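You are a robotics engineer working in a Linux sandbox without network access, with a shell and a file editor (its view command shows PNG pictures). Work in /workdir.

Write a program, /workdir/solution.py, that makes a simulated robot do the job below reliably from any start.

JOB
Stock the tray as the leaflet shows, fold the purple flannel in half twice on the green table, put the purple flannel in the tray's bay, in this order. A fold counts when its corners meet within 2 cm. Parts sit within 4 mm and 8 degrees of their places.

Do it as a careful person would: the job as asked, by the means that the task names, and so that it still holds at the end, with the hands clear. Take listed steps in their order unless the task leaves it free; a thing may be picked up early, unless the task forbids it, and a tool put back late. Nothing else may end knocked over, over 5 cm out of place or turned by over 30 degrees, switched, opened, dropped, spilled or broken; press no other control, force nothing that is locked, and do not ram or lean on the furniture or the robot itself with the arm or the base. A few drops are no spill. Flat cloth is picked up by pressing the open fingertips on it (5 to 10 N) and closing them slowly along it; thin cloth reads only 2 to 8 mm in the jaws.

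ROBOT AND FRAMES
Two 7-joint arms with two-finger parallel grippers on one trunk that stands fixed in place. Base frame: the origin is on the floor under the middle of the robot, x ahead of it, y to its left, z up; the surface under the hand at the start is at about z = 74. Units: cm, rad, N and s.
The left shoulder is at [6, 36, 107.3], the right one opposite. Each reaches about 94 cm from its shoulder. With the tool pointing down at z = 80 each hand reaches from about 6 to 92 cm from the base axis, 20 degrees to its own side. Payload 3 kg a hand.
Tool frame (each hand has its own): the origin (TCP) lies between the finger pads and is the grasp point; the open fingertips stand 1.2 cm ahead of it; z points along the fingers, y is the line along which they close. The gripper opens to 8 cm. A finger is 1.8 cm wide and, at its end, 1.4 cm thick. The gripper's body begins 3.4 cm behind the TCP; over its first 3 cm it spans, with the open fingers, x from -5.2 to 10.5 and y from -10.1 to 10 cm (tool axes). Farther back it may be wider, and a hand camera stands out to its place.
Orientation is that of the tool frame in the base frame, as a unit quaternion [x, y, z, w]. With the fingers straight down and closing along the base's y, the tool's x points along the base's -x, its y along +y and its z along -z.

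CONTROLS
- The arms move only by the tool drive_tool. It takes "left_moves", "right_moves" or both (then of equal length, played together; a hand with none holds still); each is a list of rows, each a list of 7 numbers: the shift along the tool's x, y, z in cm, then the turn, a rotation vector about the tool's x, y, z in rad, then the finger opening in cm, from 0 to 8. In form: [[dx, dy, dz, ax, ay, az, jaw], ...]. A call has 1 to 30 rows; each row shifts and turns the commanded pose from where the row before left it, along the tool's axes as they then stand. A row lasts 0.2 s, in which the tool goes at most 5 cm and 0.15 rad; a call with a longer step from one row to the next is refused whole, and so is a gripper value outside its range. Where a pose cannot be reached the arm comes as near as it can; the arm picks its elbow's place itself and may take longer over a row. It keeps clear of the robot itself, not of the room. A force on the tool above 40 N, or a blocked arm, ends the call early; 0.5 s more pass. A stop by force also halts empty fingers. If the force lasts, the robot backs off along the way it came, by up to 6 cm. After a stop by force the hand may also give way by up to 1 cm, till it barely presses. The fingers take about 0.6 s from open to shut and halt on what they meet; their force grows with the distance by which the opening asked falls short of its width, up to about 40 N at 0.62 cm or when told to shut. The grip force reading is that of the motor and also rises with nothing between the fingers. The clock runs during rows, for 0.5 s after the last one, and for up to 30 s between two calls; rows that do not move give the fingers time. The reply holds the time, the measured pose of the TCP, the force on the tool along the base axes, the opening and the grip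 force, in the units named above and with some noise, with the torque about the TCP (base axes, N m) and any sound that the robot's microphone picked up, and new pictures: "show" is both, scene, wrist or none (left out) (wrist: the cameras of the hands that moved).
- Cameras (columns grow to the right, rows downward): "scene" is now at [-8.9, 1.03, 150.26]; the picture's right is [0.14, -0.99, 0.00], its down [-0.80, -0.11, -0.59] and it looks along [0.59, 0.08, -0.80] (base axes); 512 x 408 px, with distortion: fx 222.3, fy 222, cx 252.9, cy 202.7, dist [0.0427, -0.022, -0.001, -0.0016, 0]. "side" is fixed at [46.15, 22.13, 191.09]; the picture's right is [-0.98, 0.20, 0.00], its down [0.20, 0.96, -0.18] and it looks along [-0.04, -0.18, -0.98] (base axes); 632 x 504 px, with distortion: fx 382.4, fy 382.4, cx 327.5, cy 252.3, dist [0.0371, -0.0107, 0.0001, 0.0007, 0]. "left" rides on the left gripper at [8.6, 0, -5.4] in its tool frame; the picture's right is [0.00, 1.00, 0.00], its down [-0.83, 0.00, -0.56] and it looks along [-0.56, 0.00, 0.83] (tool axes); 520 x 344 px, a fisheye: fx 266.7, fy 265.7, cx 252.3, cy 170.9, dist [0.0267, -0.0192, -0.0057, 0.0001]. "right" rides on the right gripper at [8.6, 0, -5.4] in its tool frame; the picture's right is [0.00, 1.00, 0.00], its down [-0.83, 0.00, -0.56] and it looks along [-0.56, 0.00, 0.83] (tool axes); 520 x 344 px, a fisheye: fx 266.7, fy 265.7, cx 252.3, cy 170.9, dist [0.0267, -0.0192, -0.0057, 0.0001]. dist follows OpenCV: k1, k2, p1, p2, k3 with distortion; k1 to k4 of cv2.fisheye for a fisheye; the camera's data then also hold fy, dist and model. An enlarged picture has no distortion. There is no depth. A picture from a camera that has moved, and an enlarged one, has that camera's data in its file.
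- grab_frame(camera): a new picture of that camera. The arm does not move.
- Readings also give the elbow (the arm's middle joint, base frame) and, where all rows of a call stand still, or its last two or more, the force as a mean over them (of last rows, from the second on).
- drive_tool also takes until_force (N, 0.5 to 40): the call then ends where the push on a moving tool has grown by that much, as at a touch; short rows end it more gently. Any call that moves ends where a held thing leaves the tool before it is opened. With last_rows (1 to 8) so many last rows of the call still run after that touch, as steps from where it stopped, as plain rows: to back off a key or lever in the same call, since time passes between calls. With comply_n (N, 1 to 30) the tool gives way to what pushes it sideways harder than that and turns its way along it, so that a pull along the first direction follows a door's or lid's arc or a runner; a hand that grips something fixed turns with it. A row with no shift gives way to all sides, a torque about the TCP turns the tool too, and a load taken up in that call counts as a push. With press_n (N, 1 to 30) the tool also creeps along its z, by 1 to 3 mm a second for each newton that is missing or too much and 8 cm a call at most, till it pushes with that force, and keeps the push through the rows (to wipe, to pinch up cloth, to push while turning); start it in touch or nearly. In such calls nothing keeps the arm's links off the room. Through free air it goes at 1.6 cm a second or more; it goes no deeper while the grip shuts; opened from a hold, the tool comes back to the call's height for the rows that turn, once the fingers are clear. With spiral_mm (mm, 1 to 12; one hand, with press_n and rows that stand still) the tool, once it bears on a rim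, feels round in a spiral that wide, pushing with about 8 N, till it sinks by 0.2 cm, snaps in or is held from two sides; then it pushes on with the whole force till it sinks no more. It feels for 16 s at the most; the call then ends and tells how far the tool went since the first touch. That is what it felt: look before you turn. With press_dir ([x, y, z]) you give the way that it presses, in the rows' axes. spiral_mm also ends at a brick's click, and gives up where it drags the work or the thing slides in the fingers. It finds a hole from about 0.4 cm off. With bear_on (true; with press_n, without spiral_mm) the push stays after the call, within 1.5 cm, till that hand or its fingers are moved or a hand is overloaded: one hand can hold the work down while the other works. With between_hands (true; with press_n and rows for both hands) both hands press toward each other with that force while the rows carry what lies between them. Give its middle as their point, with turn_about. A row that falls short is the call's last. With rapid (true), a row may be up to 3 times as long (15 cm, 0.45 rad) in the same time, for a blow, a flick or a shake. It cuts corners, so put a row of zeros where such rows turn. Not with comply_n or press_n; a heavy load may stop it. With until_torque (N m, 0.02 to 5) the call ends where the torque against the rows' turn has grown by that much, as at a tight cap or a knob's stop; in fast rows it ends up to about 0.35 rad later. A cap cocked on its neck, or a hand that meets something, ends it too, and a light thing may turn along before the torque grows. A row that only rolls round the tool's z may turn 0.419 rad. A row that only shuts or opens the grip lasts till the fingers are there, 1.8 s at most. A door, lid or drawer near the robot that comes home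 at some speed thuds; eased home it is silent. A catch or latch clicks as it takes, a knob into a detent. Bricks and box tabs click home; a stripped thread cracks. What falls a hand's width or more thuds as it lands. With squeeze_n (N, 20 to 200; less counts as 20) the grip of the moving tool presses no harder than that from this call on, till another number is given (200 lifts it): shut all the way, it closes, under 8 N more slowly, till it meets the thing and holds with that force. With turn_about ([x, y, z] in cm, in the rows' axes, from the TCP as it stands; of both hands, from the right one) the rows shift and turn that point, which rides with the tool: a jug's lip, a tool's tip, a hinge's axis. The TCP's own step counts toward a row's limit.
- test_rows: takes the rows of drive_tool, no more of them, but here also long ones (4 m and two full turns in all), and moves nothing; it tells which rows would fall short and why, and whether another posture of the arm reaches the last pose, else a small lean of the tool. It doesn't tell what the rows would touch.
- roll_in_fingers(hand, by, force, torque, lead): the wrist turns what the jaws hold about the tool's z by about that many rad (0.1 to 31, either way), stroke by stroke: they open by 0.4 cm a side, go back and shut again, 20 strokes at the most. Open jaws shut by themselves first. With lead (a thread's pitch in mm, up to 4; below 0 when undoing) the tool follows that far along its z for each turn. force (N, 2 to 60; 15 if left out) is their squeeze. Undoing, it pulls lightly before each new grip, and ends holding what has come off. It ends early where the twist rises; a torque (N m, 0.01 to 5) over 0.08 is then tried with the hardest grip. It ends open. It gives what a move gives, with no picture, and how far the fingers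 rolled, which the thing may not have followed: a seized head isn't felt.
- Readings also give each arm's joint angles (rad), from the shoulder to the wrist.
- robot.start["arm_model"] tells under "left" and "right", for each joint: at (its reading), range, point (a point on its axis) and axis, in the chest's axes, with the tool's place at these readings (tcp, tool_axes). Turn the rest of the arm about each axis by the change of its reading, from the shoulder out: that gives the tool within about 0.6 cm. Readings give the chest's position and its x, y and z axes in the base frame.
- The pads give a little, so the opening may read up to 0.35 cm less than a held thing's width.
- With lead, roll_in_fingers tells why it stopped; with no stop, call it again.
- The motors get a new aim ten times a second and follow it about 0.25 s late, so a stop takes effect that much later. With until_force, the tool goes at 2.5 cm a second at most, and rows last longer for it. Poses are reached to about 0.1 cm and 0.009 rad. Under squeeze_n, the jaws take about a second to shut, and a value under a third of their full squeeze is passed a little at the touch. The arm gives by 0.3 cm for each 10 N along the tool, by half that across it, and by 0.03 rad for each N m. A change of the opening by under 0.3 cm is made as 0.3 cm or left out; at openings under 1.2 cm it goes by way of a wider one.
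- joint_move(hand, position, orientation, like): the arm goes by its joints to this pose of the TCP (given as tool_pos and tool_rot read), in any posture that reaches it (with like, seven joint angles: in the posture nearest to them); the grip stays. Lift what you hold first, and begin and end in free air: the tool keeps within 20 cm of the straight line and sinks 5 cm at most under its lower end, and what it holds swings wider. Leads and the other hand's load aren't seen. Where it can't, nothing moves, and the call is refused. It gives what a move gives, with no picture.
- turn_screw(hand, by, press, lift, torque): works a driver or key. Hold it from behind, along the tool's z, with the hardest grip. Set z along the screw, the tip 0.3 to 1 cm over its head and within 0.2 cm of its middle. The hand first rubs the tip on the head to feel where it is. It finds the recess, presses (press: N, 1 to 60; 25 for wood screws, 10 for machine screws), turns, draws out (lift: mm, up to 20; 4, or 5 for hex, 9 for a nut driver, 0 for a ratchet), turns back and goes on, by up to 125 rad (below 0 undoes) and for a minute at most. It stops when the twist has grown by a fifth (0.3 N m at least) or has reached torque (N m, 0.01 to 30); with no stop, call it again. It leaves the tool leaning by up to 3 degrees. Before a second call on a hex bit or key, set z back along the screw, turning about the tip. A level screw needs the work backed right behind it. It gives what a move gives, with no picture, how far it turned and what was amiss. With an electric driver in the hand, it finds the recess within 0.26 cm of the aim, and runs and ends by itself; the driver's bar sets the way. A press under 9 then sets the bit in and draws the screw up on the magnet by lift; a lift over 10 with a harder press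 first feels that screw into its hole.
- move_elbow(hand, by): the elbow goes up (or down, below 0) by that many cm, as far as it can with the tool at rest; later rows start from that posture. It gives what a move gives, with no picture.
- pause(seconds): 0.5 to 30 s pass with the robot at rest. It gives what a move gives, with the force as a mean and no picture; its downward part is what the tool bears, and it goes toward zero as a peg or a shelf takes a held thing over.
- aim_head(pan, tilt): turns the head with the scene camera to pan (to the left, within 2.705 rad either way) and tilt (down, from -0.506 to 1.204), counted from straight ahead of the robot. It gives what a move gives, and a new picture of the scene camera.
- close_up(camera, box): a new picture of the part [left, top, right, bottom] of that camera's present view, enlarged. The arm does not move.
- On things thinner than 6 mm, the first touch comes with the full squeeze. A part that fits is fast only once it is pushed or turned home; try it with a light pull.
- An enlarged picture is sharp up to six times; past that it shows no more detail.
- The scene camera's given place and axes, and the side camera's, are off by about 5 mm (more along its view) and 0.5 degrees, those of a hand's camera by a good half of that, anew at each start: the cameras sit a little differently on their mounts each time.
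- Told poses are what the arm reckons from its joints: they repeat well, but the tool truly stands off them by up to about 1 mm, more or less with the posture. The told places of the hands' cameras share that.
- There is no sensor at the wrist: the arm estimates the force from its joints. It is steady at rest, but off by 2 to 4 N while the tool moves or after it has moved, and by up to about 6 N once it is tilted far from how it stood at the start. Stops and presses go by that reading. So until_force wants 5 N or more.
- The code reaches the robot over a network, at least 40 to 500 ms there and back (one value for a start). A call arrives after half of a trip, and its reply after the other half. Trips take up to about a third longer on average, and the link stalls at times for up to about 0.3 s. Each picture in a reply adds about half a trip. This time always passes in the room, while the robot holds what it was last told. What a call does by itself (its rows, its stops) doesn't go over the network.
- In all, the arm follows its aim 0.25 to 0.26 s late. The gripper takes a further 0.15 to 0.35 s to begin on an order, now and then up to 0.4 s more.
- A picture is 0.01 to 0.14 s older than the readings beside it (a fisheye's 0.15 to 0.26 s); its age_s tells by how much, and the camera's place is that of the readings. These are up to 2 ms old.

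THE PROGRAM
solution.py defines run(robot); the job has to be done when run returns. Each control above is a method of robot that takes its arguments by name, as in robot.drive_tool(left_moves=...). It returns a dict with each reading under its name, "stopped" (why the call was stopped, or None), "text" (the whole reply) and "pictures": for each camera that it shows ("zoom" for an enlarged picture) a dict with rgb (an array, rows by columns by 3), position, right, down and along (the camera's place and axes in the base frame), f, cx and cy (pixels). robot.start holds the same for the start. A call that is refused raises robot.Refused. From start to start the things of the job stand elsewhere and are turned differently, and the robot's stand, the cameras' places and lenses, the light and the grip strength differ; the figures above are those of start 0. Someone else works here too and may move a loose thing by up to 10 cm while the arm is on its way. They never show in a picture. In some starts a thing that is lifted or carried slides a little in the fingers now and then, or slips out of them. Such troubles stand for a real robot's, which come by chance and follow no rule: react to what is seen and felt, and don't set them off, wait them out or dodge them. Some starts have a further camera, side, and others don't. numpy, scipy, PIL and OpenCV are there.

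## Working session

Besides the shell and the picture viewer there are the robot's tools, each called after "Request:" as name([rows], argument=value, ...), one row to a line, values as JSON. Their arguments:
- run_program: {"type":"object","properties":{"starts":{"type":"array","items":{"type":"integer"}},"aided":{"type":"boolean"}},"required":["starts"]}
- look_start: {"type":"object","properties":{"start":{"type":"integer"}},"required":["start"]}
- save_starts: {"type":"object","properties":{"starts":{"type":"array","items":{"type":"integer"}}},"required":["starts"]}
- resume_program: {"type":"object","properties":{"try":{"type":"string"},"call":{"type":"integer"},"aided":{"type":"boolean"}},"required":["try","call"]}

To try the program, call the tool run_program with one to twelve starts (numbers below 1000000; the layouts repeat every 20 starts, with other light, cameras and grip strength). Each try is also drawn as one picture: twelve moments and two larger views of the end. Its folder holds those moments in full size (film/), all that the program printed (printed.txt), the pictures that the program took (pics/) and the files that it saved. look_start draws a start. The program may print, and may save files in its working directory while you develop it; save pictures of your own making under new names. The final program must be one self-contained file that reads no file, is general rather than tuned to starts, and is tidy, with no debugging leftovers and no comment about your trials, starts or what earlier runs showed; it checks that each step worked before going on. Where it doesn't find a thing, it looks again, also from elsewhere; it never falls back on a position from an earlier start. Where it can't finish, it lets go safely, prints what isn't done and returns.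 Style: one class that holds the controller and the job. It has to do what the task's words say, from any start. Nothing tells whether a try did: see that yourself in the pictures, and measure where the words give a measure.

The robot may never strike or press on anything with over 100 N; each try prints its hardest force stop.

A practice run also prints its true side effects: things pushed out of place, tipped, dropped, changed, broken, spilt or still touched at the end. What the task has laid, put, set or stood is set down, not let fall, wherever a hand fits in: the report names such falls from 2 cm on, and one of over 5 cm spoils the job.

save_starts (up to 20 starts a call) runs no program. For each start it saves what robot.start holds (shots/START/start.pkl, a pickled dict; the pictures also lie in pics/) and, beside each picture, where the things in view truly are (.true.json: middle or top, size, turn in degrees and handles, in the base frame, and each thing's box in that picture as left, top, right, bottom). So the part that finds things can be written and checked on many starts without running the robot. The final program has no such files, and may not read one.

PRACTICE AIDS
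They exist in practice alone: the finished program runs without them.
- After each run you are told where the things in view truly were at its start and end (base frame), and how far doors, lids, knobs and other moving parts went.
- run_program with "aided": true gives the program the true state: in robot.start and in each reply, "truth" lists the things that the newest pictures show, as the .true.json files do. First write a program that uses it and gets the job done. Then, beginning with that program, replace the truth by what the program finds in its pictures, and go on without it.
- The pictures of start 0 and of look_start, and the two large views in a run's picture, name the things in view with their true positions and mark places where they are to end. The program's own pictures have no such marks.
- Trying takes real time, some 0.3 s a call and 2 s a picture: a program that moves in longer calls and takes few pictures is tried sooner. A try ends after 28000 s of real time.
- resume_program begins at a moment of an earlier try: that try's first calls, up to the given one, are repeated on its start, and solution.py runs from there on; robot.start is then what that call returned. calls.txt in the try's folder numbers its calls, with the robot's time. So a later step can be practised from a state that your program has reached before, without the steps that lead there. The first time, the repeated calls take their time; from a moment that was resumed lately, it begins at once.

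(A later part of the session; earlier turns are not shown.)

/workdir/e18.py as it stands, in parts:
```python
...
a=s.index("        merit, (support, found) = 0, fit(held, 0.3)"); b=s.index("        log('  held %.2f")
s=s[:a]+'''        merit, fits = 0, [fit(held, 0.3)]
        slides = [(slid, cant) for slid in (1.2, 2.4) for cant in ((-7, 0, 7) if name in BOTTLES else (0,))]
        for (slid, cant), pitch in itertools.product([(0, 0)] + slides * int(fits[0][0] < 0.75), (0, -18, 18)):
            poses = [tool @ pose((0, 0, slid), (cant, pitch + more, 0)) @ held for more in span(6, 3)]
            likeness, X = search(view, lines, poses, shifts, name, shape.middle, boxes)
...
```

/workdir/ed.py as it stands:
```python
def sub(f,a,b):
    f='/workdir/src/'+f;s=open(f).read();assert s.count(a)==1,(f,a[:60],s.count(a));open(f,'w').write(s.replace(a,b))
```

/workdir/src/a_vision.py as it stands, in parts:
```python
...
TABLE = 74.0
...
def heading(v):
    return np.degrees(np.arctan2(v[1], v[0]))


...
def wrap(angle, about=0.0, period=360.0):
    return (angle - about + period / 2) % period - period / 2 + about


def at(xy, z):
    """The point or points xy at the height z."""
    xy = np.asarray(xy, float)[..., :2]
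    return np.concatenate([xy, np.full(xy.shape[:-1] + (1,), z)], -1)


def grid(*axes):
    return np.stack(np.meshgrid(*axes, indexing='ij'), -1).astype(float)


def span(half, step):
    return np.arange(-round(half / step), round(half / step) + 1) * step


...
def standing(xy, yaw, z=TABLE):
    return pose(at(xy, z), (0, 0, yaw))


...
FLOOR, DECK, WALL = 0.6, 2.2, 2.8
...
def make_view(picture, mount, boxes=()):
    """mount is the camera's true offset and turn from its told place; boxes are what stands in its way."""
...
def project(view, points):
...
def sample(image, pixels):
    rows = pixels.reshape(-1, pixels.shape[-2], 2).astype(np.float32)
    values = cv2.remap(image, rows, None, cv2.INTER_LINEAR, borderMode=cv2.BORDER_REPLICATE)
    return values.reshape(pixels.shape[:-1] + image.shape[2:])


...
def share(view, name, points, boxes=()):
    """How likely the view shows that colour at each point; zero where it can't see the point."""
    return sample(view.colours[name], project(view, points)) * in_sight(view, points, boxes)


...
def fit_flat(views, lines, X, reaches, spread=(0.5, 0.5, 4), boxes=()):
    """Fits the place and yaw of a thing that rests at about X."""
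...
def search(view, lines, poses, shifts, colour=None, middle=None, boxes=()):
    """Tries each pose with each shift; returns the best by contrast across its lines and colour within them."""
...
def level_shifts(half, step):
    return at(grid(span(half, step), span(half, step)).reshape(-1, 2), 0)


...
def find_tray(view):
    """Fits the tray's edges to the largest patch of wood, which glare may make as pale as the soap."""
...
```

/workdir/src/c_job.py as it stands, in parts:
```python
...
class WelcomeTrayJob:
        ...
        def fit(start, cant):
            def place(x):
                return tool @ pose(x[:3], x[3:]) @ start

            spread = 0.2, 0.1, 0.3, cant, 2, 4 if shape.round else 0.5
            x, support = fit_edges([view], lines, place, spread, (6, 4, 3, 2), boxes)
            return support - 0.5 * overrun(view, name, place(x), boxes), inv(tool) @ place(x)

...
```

View /workdir/v/a.png

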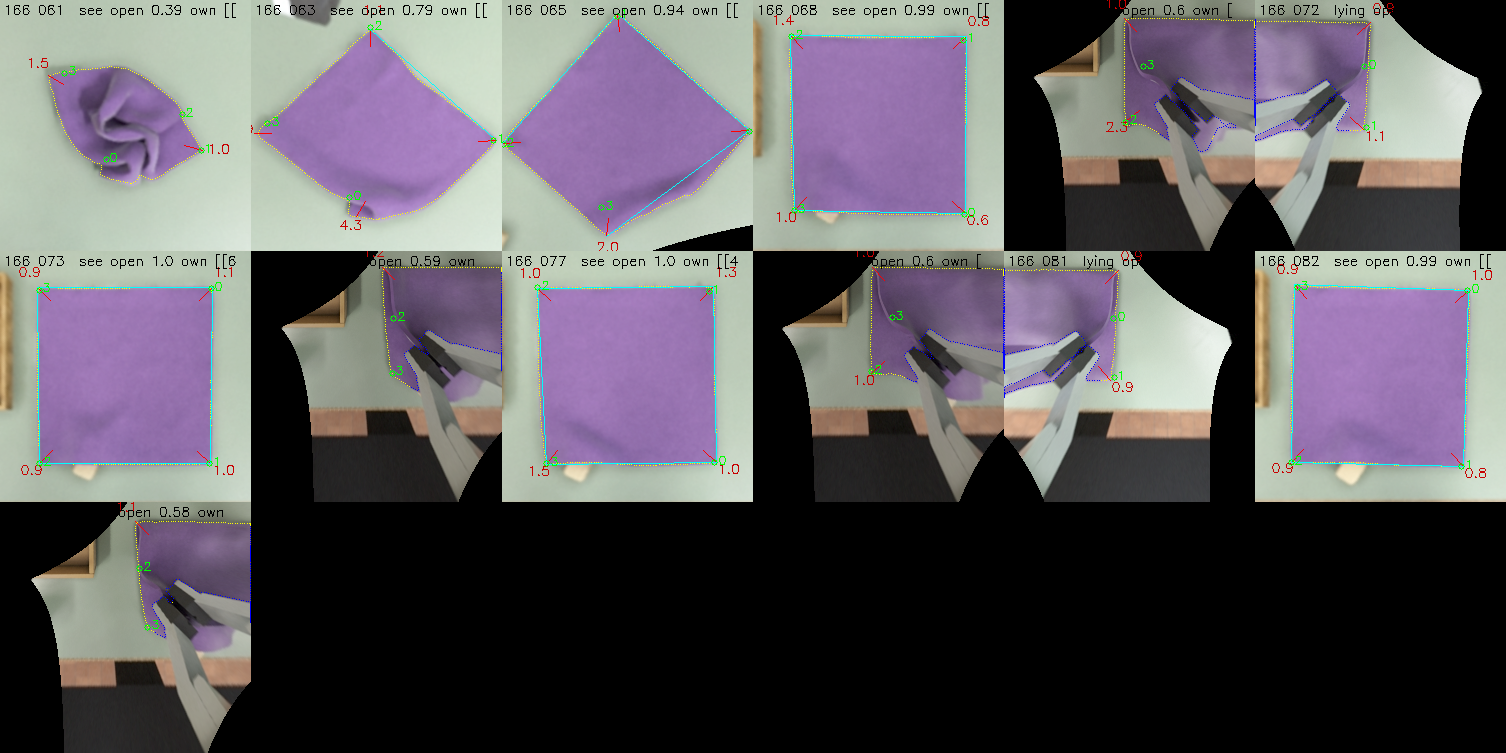

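```bash
cd /workdir; for s in 176 184 182; do echo == $s; grep -B4 -A2 "force on the tool" runs/044_start$s/log.txt | cut -c1-170; tail -3 runs/044_start$s/log.txt | cut -c1-200; done; tail -5 runs/044_start172/log.txt | cut -c1-200; cat ed.py build.py; cat t53.py
```

```text
== 176
  hover open 0.64 own [[36.7, -45.3, 74.3], [55.1, -67.1, 75.0], [56.1, -60.1, 74.9], [54.9, -32.0, 74.3]]
    joints right [-0.445, -0.124, 0.094, 2.985, 0.042, 0.283, -1.913]
    changed 0.03
    press 10.1 z1.70
  STOP stopped in row 9 (right hand): the force on the tool passed its limit at 42 N (the readings are from after the
    pinch 1 0.65 3.5 z1.84
  drag [ 33.73 -47.19] flaw 1.2 to [52.    1.02] turn -29  
  ~down G1.58 [[6.58, -15.88, 1.1], [5.88, -15.68, 1.5], [5.98, -15.88, 2.1], [6.09, -14.38, 2.8]] gap 1.1
TRIALS 20 157.0
END done 643.9
== 184
  hover open 0.66 own [[37.9, -39.4, 74.3], [55.3, -62.0, 75.2], [59.4, -55.0, 74.7], [56.3, -26.3, 74.3]]
    joints right [-0.478, -0.147, 0.36, 3.0, 0.18, 0.281, -1.752]
    changed 0.03
    press 11.8 z1.72
  STOP stopped in row 9 (right hand): the force on the tool passed its limit at 40 N (the readings are from after the
    pinch 1 0.67 7.2 z1.82
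  drag [ 34.86 -41.26] flaw 1.0 to [56.5  -2.96] turn -46  
  see open 0.99 own [[38.0, 7.3, 74.8], [37.7, -21.1, 74.5], [67.3, -21.0, 74.8], [66.9, 8.2, 74.9]]
state 0 t 708.8 area 880 [29.9  30.11] fill 0.98 beyond 36.7 [ -3.23 -39.08] 1
END late 713.4
== 182
  sight dish 0.92 E[ 0.04 -0.08  0.  ] y0 t0/0
  check [  4.94 -15.21   0.  ] turn 60.1 doubt 0
END the tray or the leaflet was not found 357.6
  held 0.73 0.75 dev [ 0.01  0.05 -0.02][ 0. -1. -0.] E[ 0.01 -0.01 -0.02] y0 t1/0
  down (0, 0) above 0.02 [-0.1, 0.0, 2.1]
  sight dish 0.94 E[0.06 0.01 0.  ] y0 t0/0
  check [  4.98 -15.19   0.  ] turn 59.7 doubt 0
END the tray or the leaflet was not found 445.0
def sub(f,a,b):
    f='/workdir/src/'+f;s=open(f).read();assert s.count(a)==1,(f,a[:60],s.count(a));open(f,'w').write(s.replace(a,b))
import sys,re,glob
final='final' in sys.argv; main=[a for a in sys.argv[1:] if a.endswith('.py')]
F=['src/a_vision.py','src/a2_cloth.py','src/b_plan.py','src/c_job.py','src/d_cloth.py',main[0] if main else 'src/e_main.py']+([] if final else ['src/z_debug.py'])
import os
s=''.join(open(f).read() for f in F if os.path.exists(f))
if final: s=''.join(l for l in s.splitlines(True) if '#DBG' not in l)
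open('solution.py','w').write(s);compile(s,'solution.py','exec');print(len(s.splitlines()),'lines')
exec(open('t7.py').read().split("if __name__")[0])
out=[]
n=int(sys.argv[1])
for run in sys.argv[2:]:
    for i,(f,line,d) in enumerate(dumps(run,'@mid')):
        if i!=n: continue
        v=d['view'];C=np.array(d['truth']['purple flannel']['own_corners'])[d['order']];c=project(v,C.mean(0)+(-4,2,0));z=2.3
        M=np.float32([[z,0,190-z*c[0]],[0,z,190-z*c[1]]]);im=cv2.warpAffine(v.rgb,M,(390,380),flags=cv2.INTER_CUBIC)
        im=np.uint8(255*(im/255)**.7)
        for k,q in enumerate(project(v,C)): cv2.circle(im,tuple(int(t) for t in M@[*q,1]),3,((255,0,0),(0,255,0),(0,255,255),(255,255,0))[k],-1)
        cv2.putText(im,run[-3:]+line[8:15],(5,20),0,.6,(255,255,255),2);out.append(im)
while len(out)%4: out.append(out[0]*0)
cv2.imwrite('v/a.png',np.vstack([np.hstack(out[i:i+4]) for i in range(0,len(out),4)])[...,::-1])
```

```bash
cd /workdir; head -12 runs/044_start172/log.txt | cut -c1-200; ls runs/044_start172/pics | grep scene.png | tr '\n' ' '; echo; ls runs/044_start182/pics | grep scene.png | tr '\n' ' '; sed -n '/^def find_tray/,/^def find_leaflet/p' src/a_vision.py; python3 - <<'EOF'
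import glob,cv2,numpy as np
ims=[]
for s in (172,182):
    fs=sorted(glob.glob(f'runs/044_start{s}/pics/*_scene.png'))
    ims.append(np.hstack([cv2.resize(cv2.imread(f),(640,510)) for f in (fs[0],fs[-4])]))
cv2.imwrite('v/a.png',np.vstack(ims))
EOF
```

```text
calibrate left [0. 0. 0. 0. 0. 0.] 0.21 E[-25.24  -9.65   0.  ] y-80 t0/0
calibrate left [ 0.2   0.23 -0.01  0.05 -0.3   0.18] 0.97 E[0.14 0.13 0.  ] y1 t0/0
calibrate scene [ 0.65  0.51  0.07 -0.81  0.21 -0.08] 1.00 E[0.14 0.13 0.  ] y1 t0/0
table 34.5 -72.0 66.5 [ 34.54 -83.87]
survey tumbler 0.92 E[ 0.02 -0.22  0.  ] y0 t0/0
survey green 0.91 E[-0.1  -0.31  0.  ] y-65 t0/0
survey soap 0.69 E[ 0.19 -0.1   0.  ] y-0 t0/0
survey pink 0.83 E[ 0.13 -0.18  0.  ] y-120 t0/0
survey yellow 0.85 E[-0.18 -0.33  0.  ] y-82 t0/0
survey black 0.91 E[ 0.15 -0.16  0.  ] y-3 t0/0
black t 89.2
  plan cost 1.7 pitch 0 yaw -76 place yaw -29
000_scene.png 004_scene.png 005_scene.png 007_scene.png 008_scene.png 009_scene.png 010_scene.png 023_scene.png 024_scene.png 025_scene.png 026_scene.png 039_scene.png 041_scene.png 042_scene.png 043_scene.png 044_scene.png 045_scene.png 046_scene.png 047_scene.png 048_scene.png 049_scene.png 082_scene.png 083_scene.png 084_scene.png 085_scene.png 086_scene.png 087_scene.png 088_scene.png 089_scene.png 266_scene.png 267_scene.png 268_scene.png 269_scene.png 270_scene.png 271_scene.png 272_scene.png 273_scene.png 
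000_scene.png 004_scene.png 005_scene.png 019_scene.png 021_scene.png 022_scene.png 023_scene.png 024_scene.png 025_scene.png 026_scene.png 027_scene.png 028_scene.png 029_scene.png 033_scene.png 034_scene.png 035_scene.png 036_scene.png 037_scene.png 038_scene.png 039_scene.png 040_scene.png 229_scene.png 230_scene.png 231_scene.png 232_scene.png 233_scene.png 234_scene.png 235_scene.png 236_scene.png def find_tray(view):
    """Fits the tray's edges to the largest patch of wood, which glare may make as pale as the soap."""
    cell = 0.4
    points = at(grid(np.arange(15, 110, cell), np.arange(-70, 75, cell)), TABLE + DECK)
    wood = np.uint8(share(view, 'wood', points) + share(view, 'soap', points) > 0.4)
    wood = cv2.morphologyEx(wood, cv2.MORPH_CLOSE, np.ones((3, 3), np.uint8))
    count, labels, stats, _ = cv2.connectedComponentsWithStats(
        cv2.morphologyEx(wood, cv2.MORPH_OPEN, np.ones((13, 13), np.uint8)))
    if count < 2:
        return None
    patch = points[labels == 1 + stats[1:, cv2.CC_STAT_AREA].argmax()][:, :2]
    centre, _, angle = cv2.minAreaRect(np.float32(patch))
    poses = [standing(centre, angle + quarter + turn) for quarter in (0, 90, 180, 270) for turn in span(8, 2)]
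    X, support = fit_flat([view], tray_lines, search(view, tray_lines, poses, level_shifts(8, 0.5))[1], (3, 2, 2))
    return X if support > 0.4 else None


def find_leaflet(view):
```

View /workdir/v/a.png

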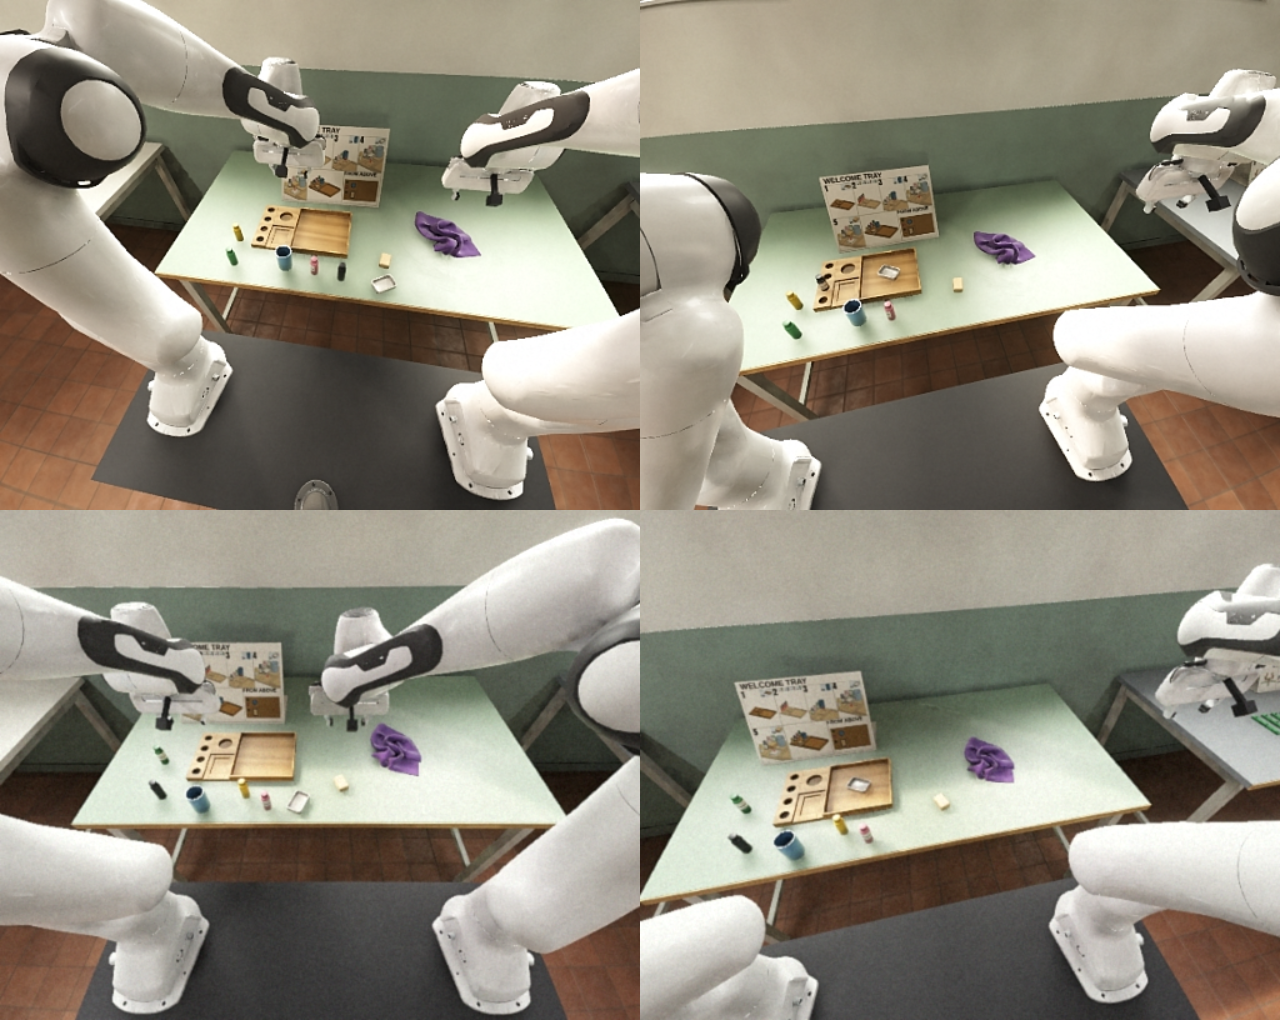

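```bash
cd /workdir; sed -n '/^def log_colour/,/^def part_lines/p' src/a_vision.py | head -190; cat runs/044_start172/pics/007_scene.json; ls runs/044_start172/pics | head -30 | tr '\n' ' '; head -14 runs/044_start172/calls.txt | cut -c1-150; nproc
```

```text
def log_colour(rgb):
    """log(red / green), log(blue / green) and log(brightness), allowing for how colours pale near full white."""
    red, green, blue = np.moveaxis(np.log(np.asarray(rgb, np.float32) + 6), -1, 0)
    level = np.maximum(np.maximum(red, green), blue)
    paling = np.float32(np.interp(level, (5.35, 5.5, 5.56), (1, 0.78, 0.55)))
    return np.stack([(red - green) / paling, (blue - green) / paling, level], -1)


def relative_colour(view):
    """The picture's colours relative to that of the green table, which takes the camera's cast out."""
    colour = log_colour(cv2.GaussianBlur(view.rgb, (0, 0), 0.6))
    points = at(grid(np.arange(35, 100), np.arange(-70, 60)), TABLE)
    on_table = sample(colour, project(view, points))[in_sight(view, points)]
    casts = grid(span(0.18, 0.02), span(0.2, 0.02), [0]).reshape(-1, 3)
    counts = (abs(on_table[::3, None] - TABLE_COLOUR - casts) < (0.03, 0.05, 0.9)).all(-1).sum(0) + 1
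    table = np.float32(TABLE_COLOUR + casts[(counts * np.exp(-0.5 * (norm(casts, axis=1) / 0.09) ** 2)).argmax()])
    for colours, width in ((on_table, (0.05, 0.08, 0.9)), (on_table, (0.05, 0.08, 0.6)), (colour, (0.04, 0.07, 0.5))):
        green = colours[(abs(colours - table) < width).all(-1)]
        if len(green) > 100:
            table = np.median(green, axis=0)
    return colour - table


def colour_maps(colour):
    """For each colour of the job, how likely each pixel is to show it."""
    odds = {name: np.exp(-0.5 * (((colour - np.float32(mean)) / np.float32(spread)) ** 2).sum(-1))
            for name, (mean, spread) in COLOURS.items()}
    total = sum(odds.values()) + 0.003
    return {name: odd / total for name, odd in odds.items()}


def make_view(picture, mount, boxes=()):
    """mount is the camera's true offset and turn from its told place; boxes are what stands in its way."""
    rgb = np.ascontiguousarray(picture['rgb'], np.uint8)
    view = SimpleNamespace(picture=picture, rgb=rgb, mount=mount, boxes=list(boxes),
                           tone=cv2.GaussianBlur(np.sqrt(rgb.astype(np.float32) / 255 + 0.01), (0, 0), 0.8))
    view.eye = camera_frame(view)[0]
    view.colour = relative_colour(view)
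    view.colours = colour_maps(view.colour)
    return view


def camera_frame(view):
    told = np.array([view.picture[axis] for axis in ('right', 'down', 'along')], float)
    return view.picture['position'] + view.mount[:3] @ told, pose(turn=view.mount[3:])[:3, :3] @ told


def project(view, points):
    eye, axes = camera_frame(view)
    x, y, z = np.moveaxis((np.asarray(points, float) - eye) @ axes.T, -1, 0)
    lens = view.picture
    k = lens.get('dist')
    if lens.get('model') == 'fisheye':
        r = np.hypot(x, y) + 1e-9
        t = np.minimum(np.arctan2(r, z), 1.4)
        scale = t * (1 + t ** 2 * (k[0] + t ** 2 * (k[1] + t ** 2 * (k[2] + t ** 2 * k[3])))) / r
        a, b = x * scale, y * scale
    else:
        a, b = x / np.maximum(z, 0.1), y / np.maximum(z, 0.1)
        if k is not None:
            r2 = np.minimum(a * a + b * b, 3)
            scale = 1 + r2 * (k[0] + r2 * (k[1] + r2 * k[4]))
            a, b = (a * scale + 2 * k[2] * a * b + k[3] * (r2 + 2 * a * a),
                    b * scale + k[2] * (r2 + 2 * b * b) + 2 * k[3] * a * b)
    return np.stack([lens['cx'] + lens['f'] * a, lens['cy'] + lens.get('fy', lens['f']) * b], -1)


def sample(image, pixels):
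    rows = pixels.reshape(-1, pixels.shape[-2], 2).astype(np.float32)
    values = cv2.remap(image, rows, None, cv2.INTER_LINEAR, borderMode=cv2.BORDER_REPLICATE)
    return values.reshape(pixels.shape[:-1] + image.shape[2:])


def in_picture(view, pixels):
    return ((pixels > 4) & (pixels < np.array(view.rgb.shape[1::-1]) - 5)).all(-1)


def in_sight(view, points, boxes=()):
    return in_picture(view, project(view, points)) & ~hidden(view.eye, points, view.boxes + list(boxes))


def share(view, name, points, boxes=()):
    """How likely the view shows that colour at each point; zero where it can't see the point."""
    return sample(view.colours[name], project(view, points)) * in_sight(view, points, boxes)


def pixels_and_normals(view, points, tangents):
    pixels = project(view, points)
    along = unit(project(view, points + 0.05 * tangents) - pixels)
    return pixels, np.stack([-along[:, 1], along[:, 0]], 1)


def nearest_edges(view, points, tangents, reach):
    """For points of a line, the picture's edge within reach pixels across it: places, normals and weights."""
    pixels, normals = pixels_and_normals(view, points, tangents)
    offsets = span(reach + 1, 0.5)
    across = pixels[:, None] + offsets[None, :, None] * normals[:, None]
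    along = normals[:, None, ::-1] * (1, -1)
    profile = sum(sample(view.tone, across + step * along) for step in (-1.5, 0, 1.5)) / 3
    slope = norm(profile[:, 2:] - profile[:, :-2], axis=-1)
    before, here, after, offsets = slope[:, :-2], slope[:, 1:-1], slope[:, 2:], offsets[2:-2]
    merit = here * np.exp(-0.5 * (offsets / reach) ** 2) * (here >= before) * (here >= after)
    best = np.arange(len(points)), merit.argmax(1)
    bend = np.minimum(before[best] - 2 * here[best] + after[best], -1e-6)
    shift = offsets[best[1]] + np.clip(0.25 * (before[best] - after[best]) / bend, -0.5, 0.5)
    return pixels + shift[:, None] * normals, normals, np.minimum(here[best] / 0.03, 1) * (merit[best] > 0)


def fit_edges(views, lines, place, spread, reaches, boxes=()):
    """Robust least squares of a model's lines on the edges in the views.

    place(x) gives the model's pose for the parameters x, which are expected at zero within spread, and
    lines(view, pose) its lines. Returns x and the share of the lines in sight that found their edge.
    """
    spread = np.array(spread, float)
    x, support = np.zeros(len(spread)), 0.0
    for reach in reaches:
        X = place(x)
        matches = []
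        for view in views:
            points, tangents = lines(view, X)
            seen = in_sight(view, apply(X, points), boxes)
            if seen.sum() > 5:
                points, tangents = points[seen], tangents[seen]
                matches.append((view, points, *nearest_edges(view, apply(X, points), tangents @ X[:3, :3].T, reach)))
        if not matches:
            return x, 0.0

        def misses(trial):
            Y = place(trial)
            return np.concatenate([((project(m[0], apply(Y, m[1])) - m[2]) * m[3]).sum(1) for m in matches])

        strength, miss = np.concatenate([m[4] for m in matches]), misses(x)
        slopes = np.stack([(misses(x + step) - miss) * 100 for step in np.diag(spread) / 100], 1)
        change = np.zeros(len(x))
        for _ in range(6):
            weight = strength / (1 + ((miss + slopes @ change) / (0.3 * reach)) ** 2)
            change = -np.linalg.solve(slopes.T @ (weight[:, None] * slopes) + np.eye(len(x)),
                                      slopes.T @ (weight * miss) + x / spread)
        x = x + change * spread
        support = (strength * (abs(misses(x)) < 1.2)).sum() / max(len(miss), 30)
    return x, support


def fit_flat(views, lines, X, reaches, spread=(0.5, 0.5, 4), boxes=()):
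    """Fits the place and yaw of a thing that rests at about X."""
    def place(x):
        return pose(X[:3, 3] + at(x, 0), (0, 0, x[2])) @ pose(-X[:3, 3]) @ X

    x, support = fit_edges(views, lines, place, spread, reaches, boxes)
    return place(x), support


def search(view, lines, poses, shifts, colour=None, middle=None, boxes=()):
    """Tries each pose with each shift; returns the best by contrast across its lines and colour within them."""
    best = (-1.0, poses[0])
    step = np.sort(norm(shifts - shifts[0], axis=1))[1]
    for X in poses:
        points, tangents = lines(view, X)
        points, tangents = apply(X, points), tangents @ X[:3, :3].T
        seen = ~hidden(view.eye, points, view.boxes + list(boxes))
        if seen.sum() < 10:
            continue
        points, tangents = points[seen], tangents[seen]
        across = pixels_and_normals(view, points, tangents)[1]
        across *= max(1.2, 0.7 * step * view.picture['f'] / norm(points.mean(0) - view.eye))
        pixels = project(view, points + shifts[:, None])
        merit = np.minimum(norm(sample(view.tone, pixels + across) - sample(view.tone, pixels - across), axis=-1)
                           / 0.15, 1)
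        if colour:
            inner = 0.75 * points + 0.25 * apply(X, middle) + shifts[:, None]
            merit = 0.6 * merit + 0.4 * sample(view.colours[colour], project(view, inner))
        inside = in_picture(view, pixels)
        merit = (merit * inside).sum(1) / np.maximum(inside.sum(1), 0.6 * len(seen))
        if merit.max() > best[0]:
            best = (merit.max(), pose(shifts[merit.argmax()]) @ X)
    return best


def level_shifts(half, step):
    return at(grid(span(half, step), span(half, step)).reshape(-1, 2), 0)


def part_lines(shape, label=False):
{"position": [-8.59, 2.84, 151.33], "right": [0.3422, -0.9396, 0.0], "down": [-0.6737, -0.2454, -0.6971], "along": [0.655, 0.2386, -0.717], "f": 209.7, "cx": 252.9, "cy": 202.7, "fy": 209.4, "dist": [0.0427, -0.022, -0.001, -0.0016, 0], "model": "radial", "age_s": 0.016}000_left.json 000_left.png 000_right.json 000_right.png 000_scene.json 000_scene.png 000_side.json 000_side.png 004_scene.json 004_scene.png 005_scene.json 005_scene.png 006_zoom.json 006_zoom.png 007_scene.json 007_scene.png 008_scene.json 008_scene.png 009_scene.json 009_scene.png 010_scene.json 010_scene.png 013_left.json 013_left.png 015_left.json 015_left.png 018_left.json 018_left.png 020_left.json 020_left.png 1 4.7 s drive_tool
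2 8.4 s drive_tool
3 9.8 s aim_head
4 10.4 s grab_frame
5 13.2 s close_up
6 15.2 s aim_head
7 15.7 s grab_frame
8 19.3 s aim_head
9 19.8 s grab_frame
10 26.3 s drive_tool
11 26.6 s grab_frame
12 30.8 s drive_tool
13 31.2 s grab_frame
14 33.7 s drive_tool
2
```

```bash
cd /workdir; cat > t58.py <<'EOF'
exec(open('t7.py').read().split("if __name__")[0])
import json
def load(f):
    p=json.load(open(f[:-4]+'.json')); p['rgb']=cv2.imread(f)[...,::-1]; p['position']=np.array(p['position']); return p
out=[]
for f in ['runs/044_start172/pics/%03d_scene.png'%k for k in (5,8,10,267,269)]+['runs/044_start182/pics/%03d_scene.png'%k for k in (5,230,232)]:
    v=make_view(load(f),np.zeros(6))
    points = at(grid(np.arange(15, 110, .4), np.arange(-70, 75, .4)), TABLE + DECK)
    wood = np.uint8(share(v, 'wood', points) + share(v, 'soap', points) > 0.4)
    X=find_tray(v); print(f,None if X is None else (X[:2,3],heading(X[:,0])))
    im=sample(v.rgb,project(v,points)); im2=im.copy(); im2[wood>0]=(255,0,0)
    out.append(np.vstack([im[::-1,::-1],im2[::-1,::-1]]))
cv2.imwrite('v/a.png',np.vstack([np.hstack(out[:4]),np.hstack(out[4:])])[...,::-1])
EOF
python3 t58.py
```

```text
runs/044_start172/pics/005_scene.png None
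runs/044_start172/pics/008_scene.png None
runs/044_start172/pics/010_scene.png (array([31.91,  5.85]), np.float64(-81.8750396808805))
runs/044_start172/pics/267_scene.png None
runs/044_start172/pics/269_scene.png None
runs/044_start182/pics/005_scene.png (array([60.72, 26.53]), np.float64(-0.9895408824896047))
runs/044_start182/pics/230_scene.png None
runs/044_start182/pics/232_scene.png None
```

View /workdir/v/a.png

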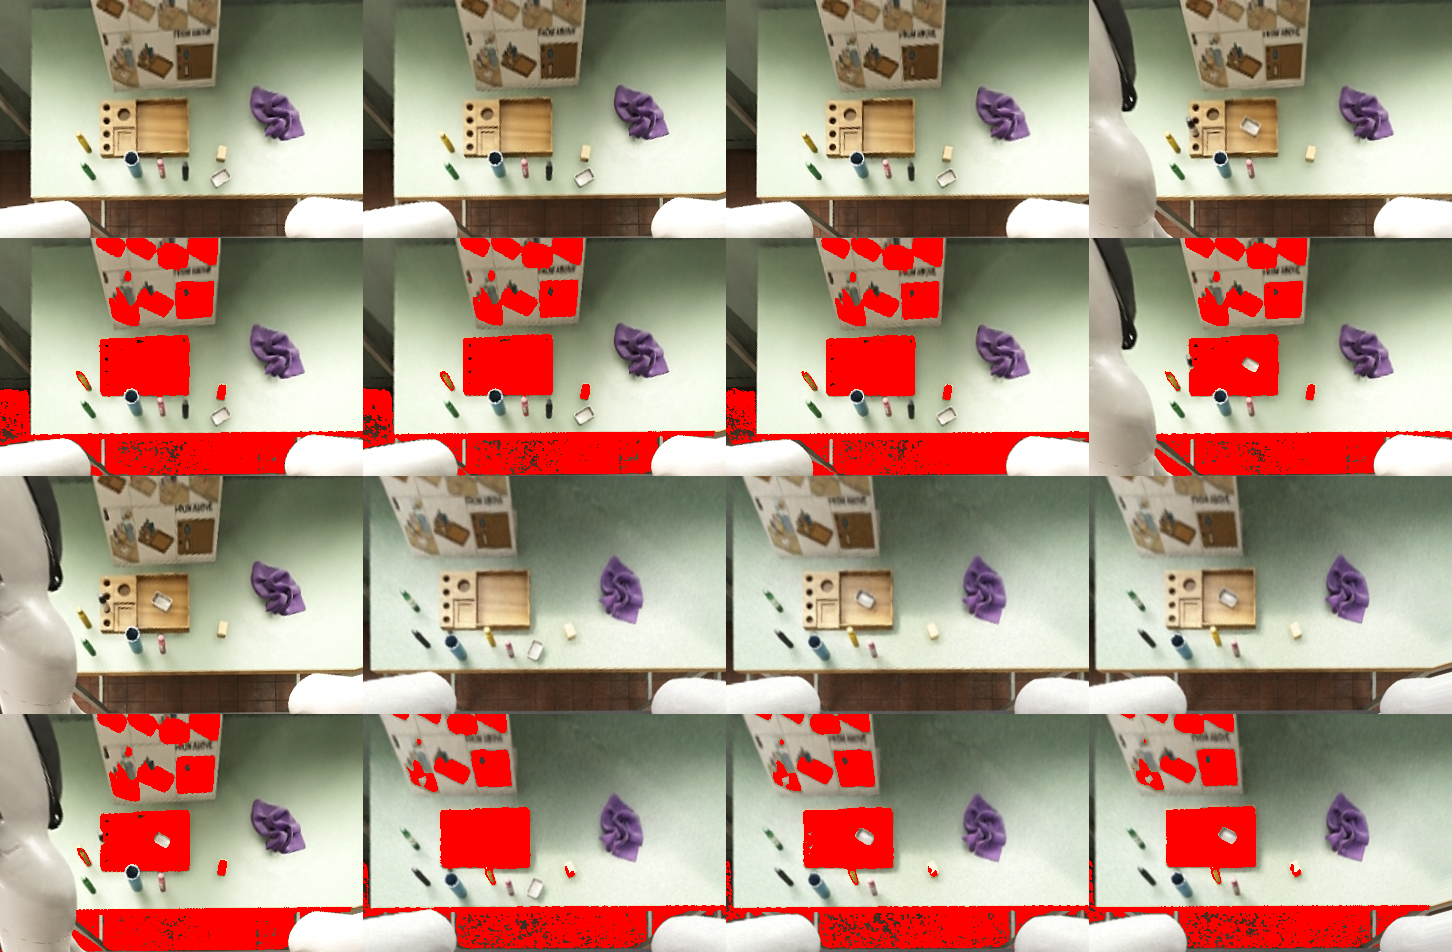

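```bash
cd /workdir; cp -r src src_bak11; python3 - <<'EOF'
from ed import sub
sub('a_vision.py','''    """Fits the tray's edges to the largest patch of wood, which glare may make as pale as the soap."""''','''    """Fits the tray's edges to the patch of wood, which glare may make as pale as the soap, that has its size."""''')
sub('a_vision.py','''    count, labels, stats, _ = cv2.connectedComponentsWithStats(
        cv2.morphologyEx(wood, cv2.MORPH_OPEN, np.ones((13, 13), np.uint8)))
    if count < 2:
        return None
    patch = points[labels == 1 + stats[1:, cv2.CC_STAT_AREA].argmax()][:, :2]
    centre, _, angle = cv2.minAreaRect(np.float32(patch))
    poses = [standing(centre, angle + quarter + turn) for quarter in (0, 90, 180, 270) for turn in span(8, 2)]
    X, support = fit_flat([view], tray_lines, search(view, tray_lines, poses, level_shifts(8, 0.5))[1], (3, 2, 2))
    return X if support > 0.4 else None
''','''    count, labels = cv2.connectedComponents(cv2.morphologyEx(wood, cv2.MORPH_OPEN, np.ones((13, 13), np.uint8)))
    patches = [cv2.minAreaRect(np.float32(points[labels == label][:, :2])) for label in range(1, count)]
    best = (None, 0.45)
    for centre, _, angle in sorted(patches, key=lambda patch: norm(np.sort(patch[1]) - (23, 36)))[:3]:
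        if best[1] < 0.6:
            poses = [standing(centre, angle + quarter + turn) for quarter in (0, 90, 180, 270) for turn in span(8, 2)]
            start = search(view, tray_lines, poses, level_shifts(8, 0.5))[1]
            best = max(best, fit_flat([view], tray_lines, start, (3, 2, 2)), key=lambda fit: fit[1])
    log('  tray support %.2f' % best[1])  #DBG
    return best[0]
''')
EOF
python3 build.py
cat > t59.py <<'EOF'
exec(open('t7.py').read().split("if __name__")[0])
import json,time
def load(f):
    p=json.load(open(f[:-4]+'.json')); p['rgb']=cv2.imread(f)[...,::-1]; p['position']=np.array(p['position']); return p
S=[]
def log(*a): S.append(a[0][-4:])
runs=sorted(glob.glob('runs/0[34]*_*'))[int(sys.argv[1])::2]
for r in runs:
    ds=sorted(glob.glob(r+'/d*.pkl'))
    if not ds or not os.path.exists(r+'/calls.txt'): continue
    d=pickle.load(open(ds[0],'rb')); t=d['truth'].get('welcome tray')
    if not t: continue
    calls=[l.split() for l in open(r+'/calls.txt')]
    fs=sorted(glob.glob(r+'/pics/*_scene.png'))
    ks=[int(f[-13:-10]) for f in fs]
    sel=[f for f,k in zip(fs,ks) if k-1 in ks and k>1]
    sel=[sel[0],sel[-1]] if sel else []
    s=r[5:]
    for f in sel:
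        S.clear(); X=find_tray(make_view(load(f),np.zeros(6)))
        s+='  %s %s %s'%(f[-13:-10],S[0],'NONE' if X is None else '%.1f/%.0f'%(norm(X[:2,3]-t['centre'][:2]),wrap(heading(X[:,0])-t['yaw']-90)))
    print(s,flush=True)
EOF
(timeout 500 python3 t59.py 0 > /tmp/a0 & timeout 500 python3 t59.py 1 > /tmp/a1; wait); cat /tmp/a0 /tmp/a1 | sort | awk '{printf "%s | ", $0; if (NR%2==0) print ""}'
```

```text
2175 lines
030_start74  005 0.90 0.8/-0  196 0.77 1.1/-2 | 030_start75  005 0.91 0.8/-1  299 0.71 1.3/-3 | 
030_start76  005 0.94 0.7/-0  994 0.64 2.4/-6 | 030_start77  005 0.95 1.7/-1  196 0.79 1.6/-1 | 
030_start78  005 0.89 1.2/-1  289 0.70 1.1/-2 | 030_start79  005 0.91 2.0/-1  339 0.71 1.5/1 | 
030_start80  005 0.95 0.7/-1  776 0.71 0.7/-2 | 030_start81  005 0.93 1.0/-1  195 0.83 1.2/1 | 
030_start82  005 0.94 0.7/-1  236 0.72 0.7/-0 | 030_start83  005 0.94 1.2/-1  225 0.75 1.1/-1 | 
030_start84  005 0.87 1.4/-1  175 0.72 1.5/-1 | 030_start85  005 0.92 1.0/-1  310 0.76 1.1/-1 | 
031_start77 | 033_start77 | 
034_start83 | 035_start120  005 0.95 0.7/-1  212 0.73 0.7/-2 | 
035_start86  005 0.92 1.3/-1  879 0.78 1.3/-1 | 035_start87  005 0.88 0.5/-2  224 0.79 0.4/1 | 
035_start88  005 0.90 0.8/-1  470 0.68 0.6/-2 | 035_start89  005 0.93 0.3/-2  202 0.71 0.9/1 | 
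035_start90  005 0.93 1.6/-1  329 0.79 1.6/-1 | 035_start91  005 0.86 0.6/-1  223 0.71 0.9/0 | 
035_start92  005 0.92 1.0/-1  201 0.69 1.1/-2 | 035_start93  005 0.96 0.6/-1  264 0.77 0.4/-2 | 
035_start94  005 0.89 0.3/-1  175 0.70 0.6/-3 | 035_start95  005 0.89 0.2/-2  198 0.72 0.1/0 | 
035_start96  005 0.93 2.7/-1  225 0.75 2.7/-2 | 036_start77 | 
037_start77 | 038_start77 | 
039_start77 | 040_start121  005 0.90 2.5/-1  185 0.64 2.2/-1 | 
040_start122  005 0.91 0.3/-1  421 0.71 0.4/-1 | 040_start123  005 0.90 0.7/-1  393 0.67 0.7/-2 | 
040_start124  005 0.92 0.9/-1  176 0.71 0.5/1 | 040_start126  005 0.94 1.0/-1  239 0.71 1.0/-1 | 
040_start128  005 0.89 1.7/-0  204 0.70 1.3/-2 | 040_start131  005 0.91 0.7/-1  196 0.69 0.9/0 | 
040_start134  005 0.90 0.8/-1  190 0.69 0.8/-2 | 040_start135  005 0.90 0.5/-1  170 0.78 0.6/-3 | 
040_start97  005 0.88 1.8/-1  214 0.76 1.5/-0 | 040_start98  005 0.85 1.3/-1  242 0.71 1.3/-3 | 
040_start99  005 0.91 1.3/-1  193 0.70 1.0/-3 | 041_start125  005 0.90 0.5/-1  337 0.65 0.7/-2 | 
041_start127  005 0.94 1.5/-1  217 0.77 1.5/1 | 041_start129  005 0.91 1.1/-2  172 0.79 0.7/-1 | 
041_start130  005 0.92 1.8/-1  202 0.75 1.9/-3 | 041_start132  005 0.91 1.6/-1  175 0.73 1.6/-1 | 
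041_start133  005 0.91 0.8/-1  292 0.83 8.8/3 | 041_start136  005 0.91 1.9/-1  244 0.65 1.9/-1 | 
041_start137  005 0.91 1.9/-1  184 0.71 2.2/-3 | 041_start138  005 0.96 0.2/-1  215 0.77 0.2/-1 | 
041_start139  005 0.93 2.1/-1  199 0.71 2.2/-3 | 041_start140  005 0.96 0.3/-1  212 0.72 0.2/-1 | 
041_start141  005 0.92 1.3/-2  174 0.71 1.5/-4 | 042_start142  005 0.91 1.4/-1  182 0.67 1.5/-3 | 
042_start143  005 0.96 1.1/-1  401 0.75 1.3/-0 | 042_start144  005 0.86 0.9/-1  183 0.69 0.9/-1 | 
042_start145  005 0.96 1.6/-1  253 0.75 1.6/-0 | 042_start146  005 0.93 0.9/-1  184 0.69 1.1/0 | 
042_start147  005 0.95 0.2/-1  210 0.71 0.2/-1 | 042_start148  005 0.90 1.8/-0  396 0.84 1.8/-1 | 
042_start149  005 0.93 1.2/-1  212 0.75 1.3/-2 | 042_start150  005 0.92 1.1/-1  392 0.73 0.9/-1 | 
042_start151  005 0.90 2.1/-1  187 0.74 2.2/-2 | 042_start152  005 0.92 0.1/-1  193 0.76 0.4/-3 | 
042_start153  005 0.91 1.4/-1  382 0.68 1.5/-3 | 043_start154  005 0.94 1.1/-1  175 0.71 1.0/-1 | 
043_start155  005 0.88 1.3/-1  265 0.75 1.5/-3 | 043_start156  005 0.91 1.1/-1  235 0.67 1.3/-2 | 
043_start157  005 0.96 1.2/-1  195 0.69 1.6/2 | 043_start158  005 0.91 2.4/-1  402 0.67 3.2/-1 | 
043_start159  005 0.95 0.6/-1  189 0.79 0.6/-1 | 043_start160  005 0.62 45.2/95  208 0.62 45.2/95 | 
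043_start161  005 0.91 0.7/-1  194 0.75 0.9/1 | 043_start162  005 0.94 0.4/-0  187 0.68 0.6/-2 | 
043_start163  005 0.91 0.5/-1  211 0.75 0.5/-1 | 043_start164  005 0.90 0.8/-1  173 0.68 0.5/-3 | 
043_start165  005 0.95 1.7/-1  236 0.74 1.9/-3 | 044_start166  005 0.92 0.2/-1  236 0.88 0.3/-1 | 
044_start167  005 0.93 1.0/-1  107 0.88 1.0/-0 | 044_start168  005 0.87 1.1/-1  243 0.84 1.1/-1 | 
044_start169  005 0.94 1.9/-2  221 0.92 1.9/-2 | 044_start170  005 0.90 1.5/-1  216 0.91 1.5/-1 | 
044_start171  005 0.91 1.1/-1  128 0.88 1.0/-1 | 044_start172  005 0.89 1.4/-0  273 0.85 1.2/-0 | 
044_start173  005 0.93 1.2/-1  222 0.94 1.2/-1 | 044_start174  005 0.93 0.9/-1  130 0.89 0.9/-1 | 
044_start176  005 0.96 1.6/-1  123 0.91 1.5/-1 | 044_start182  005 0.86 0.6/-1  236 0.87 0.7/-1 | 
044_start184  005 0.90 0.5/-2  279 0.80 0.6/-1 | 
```

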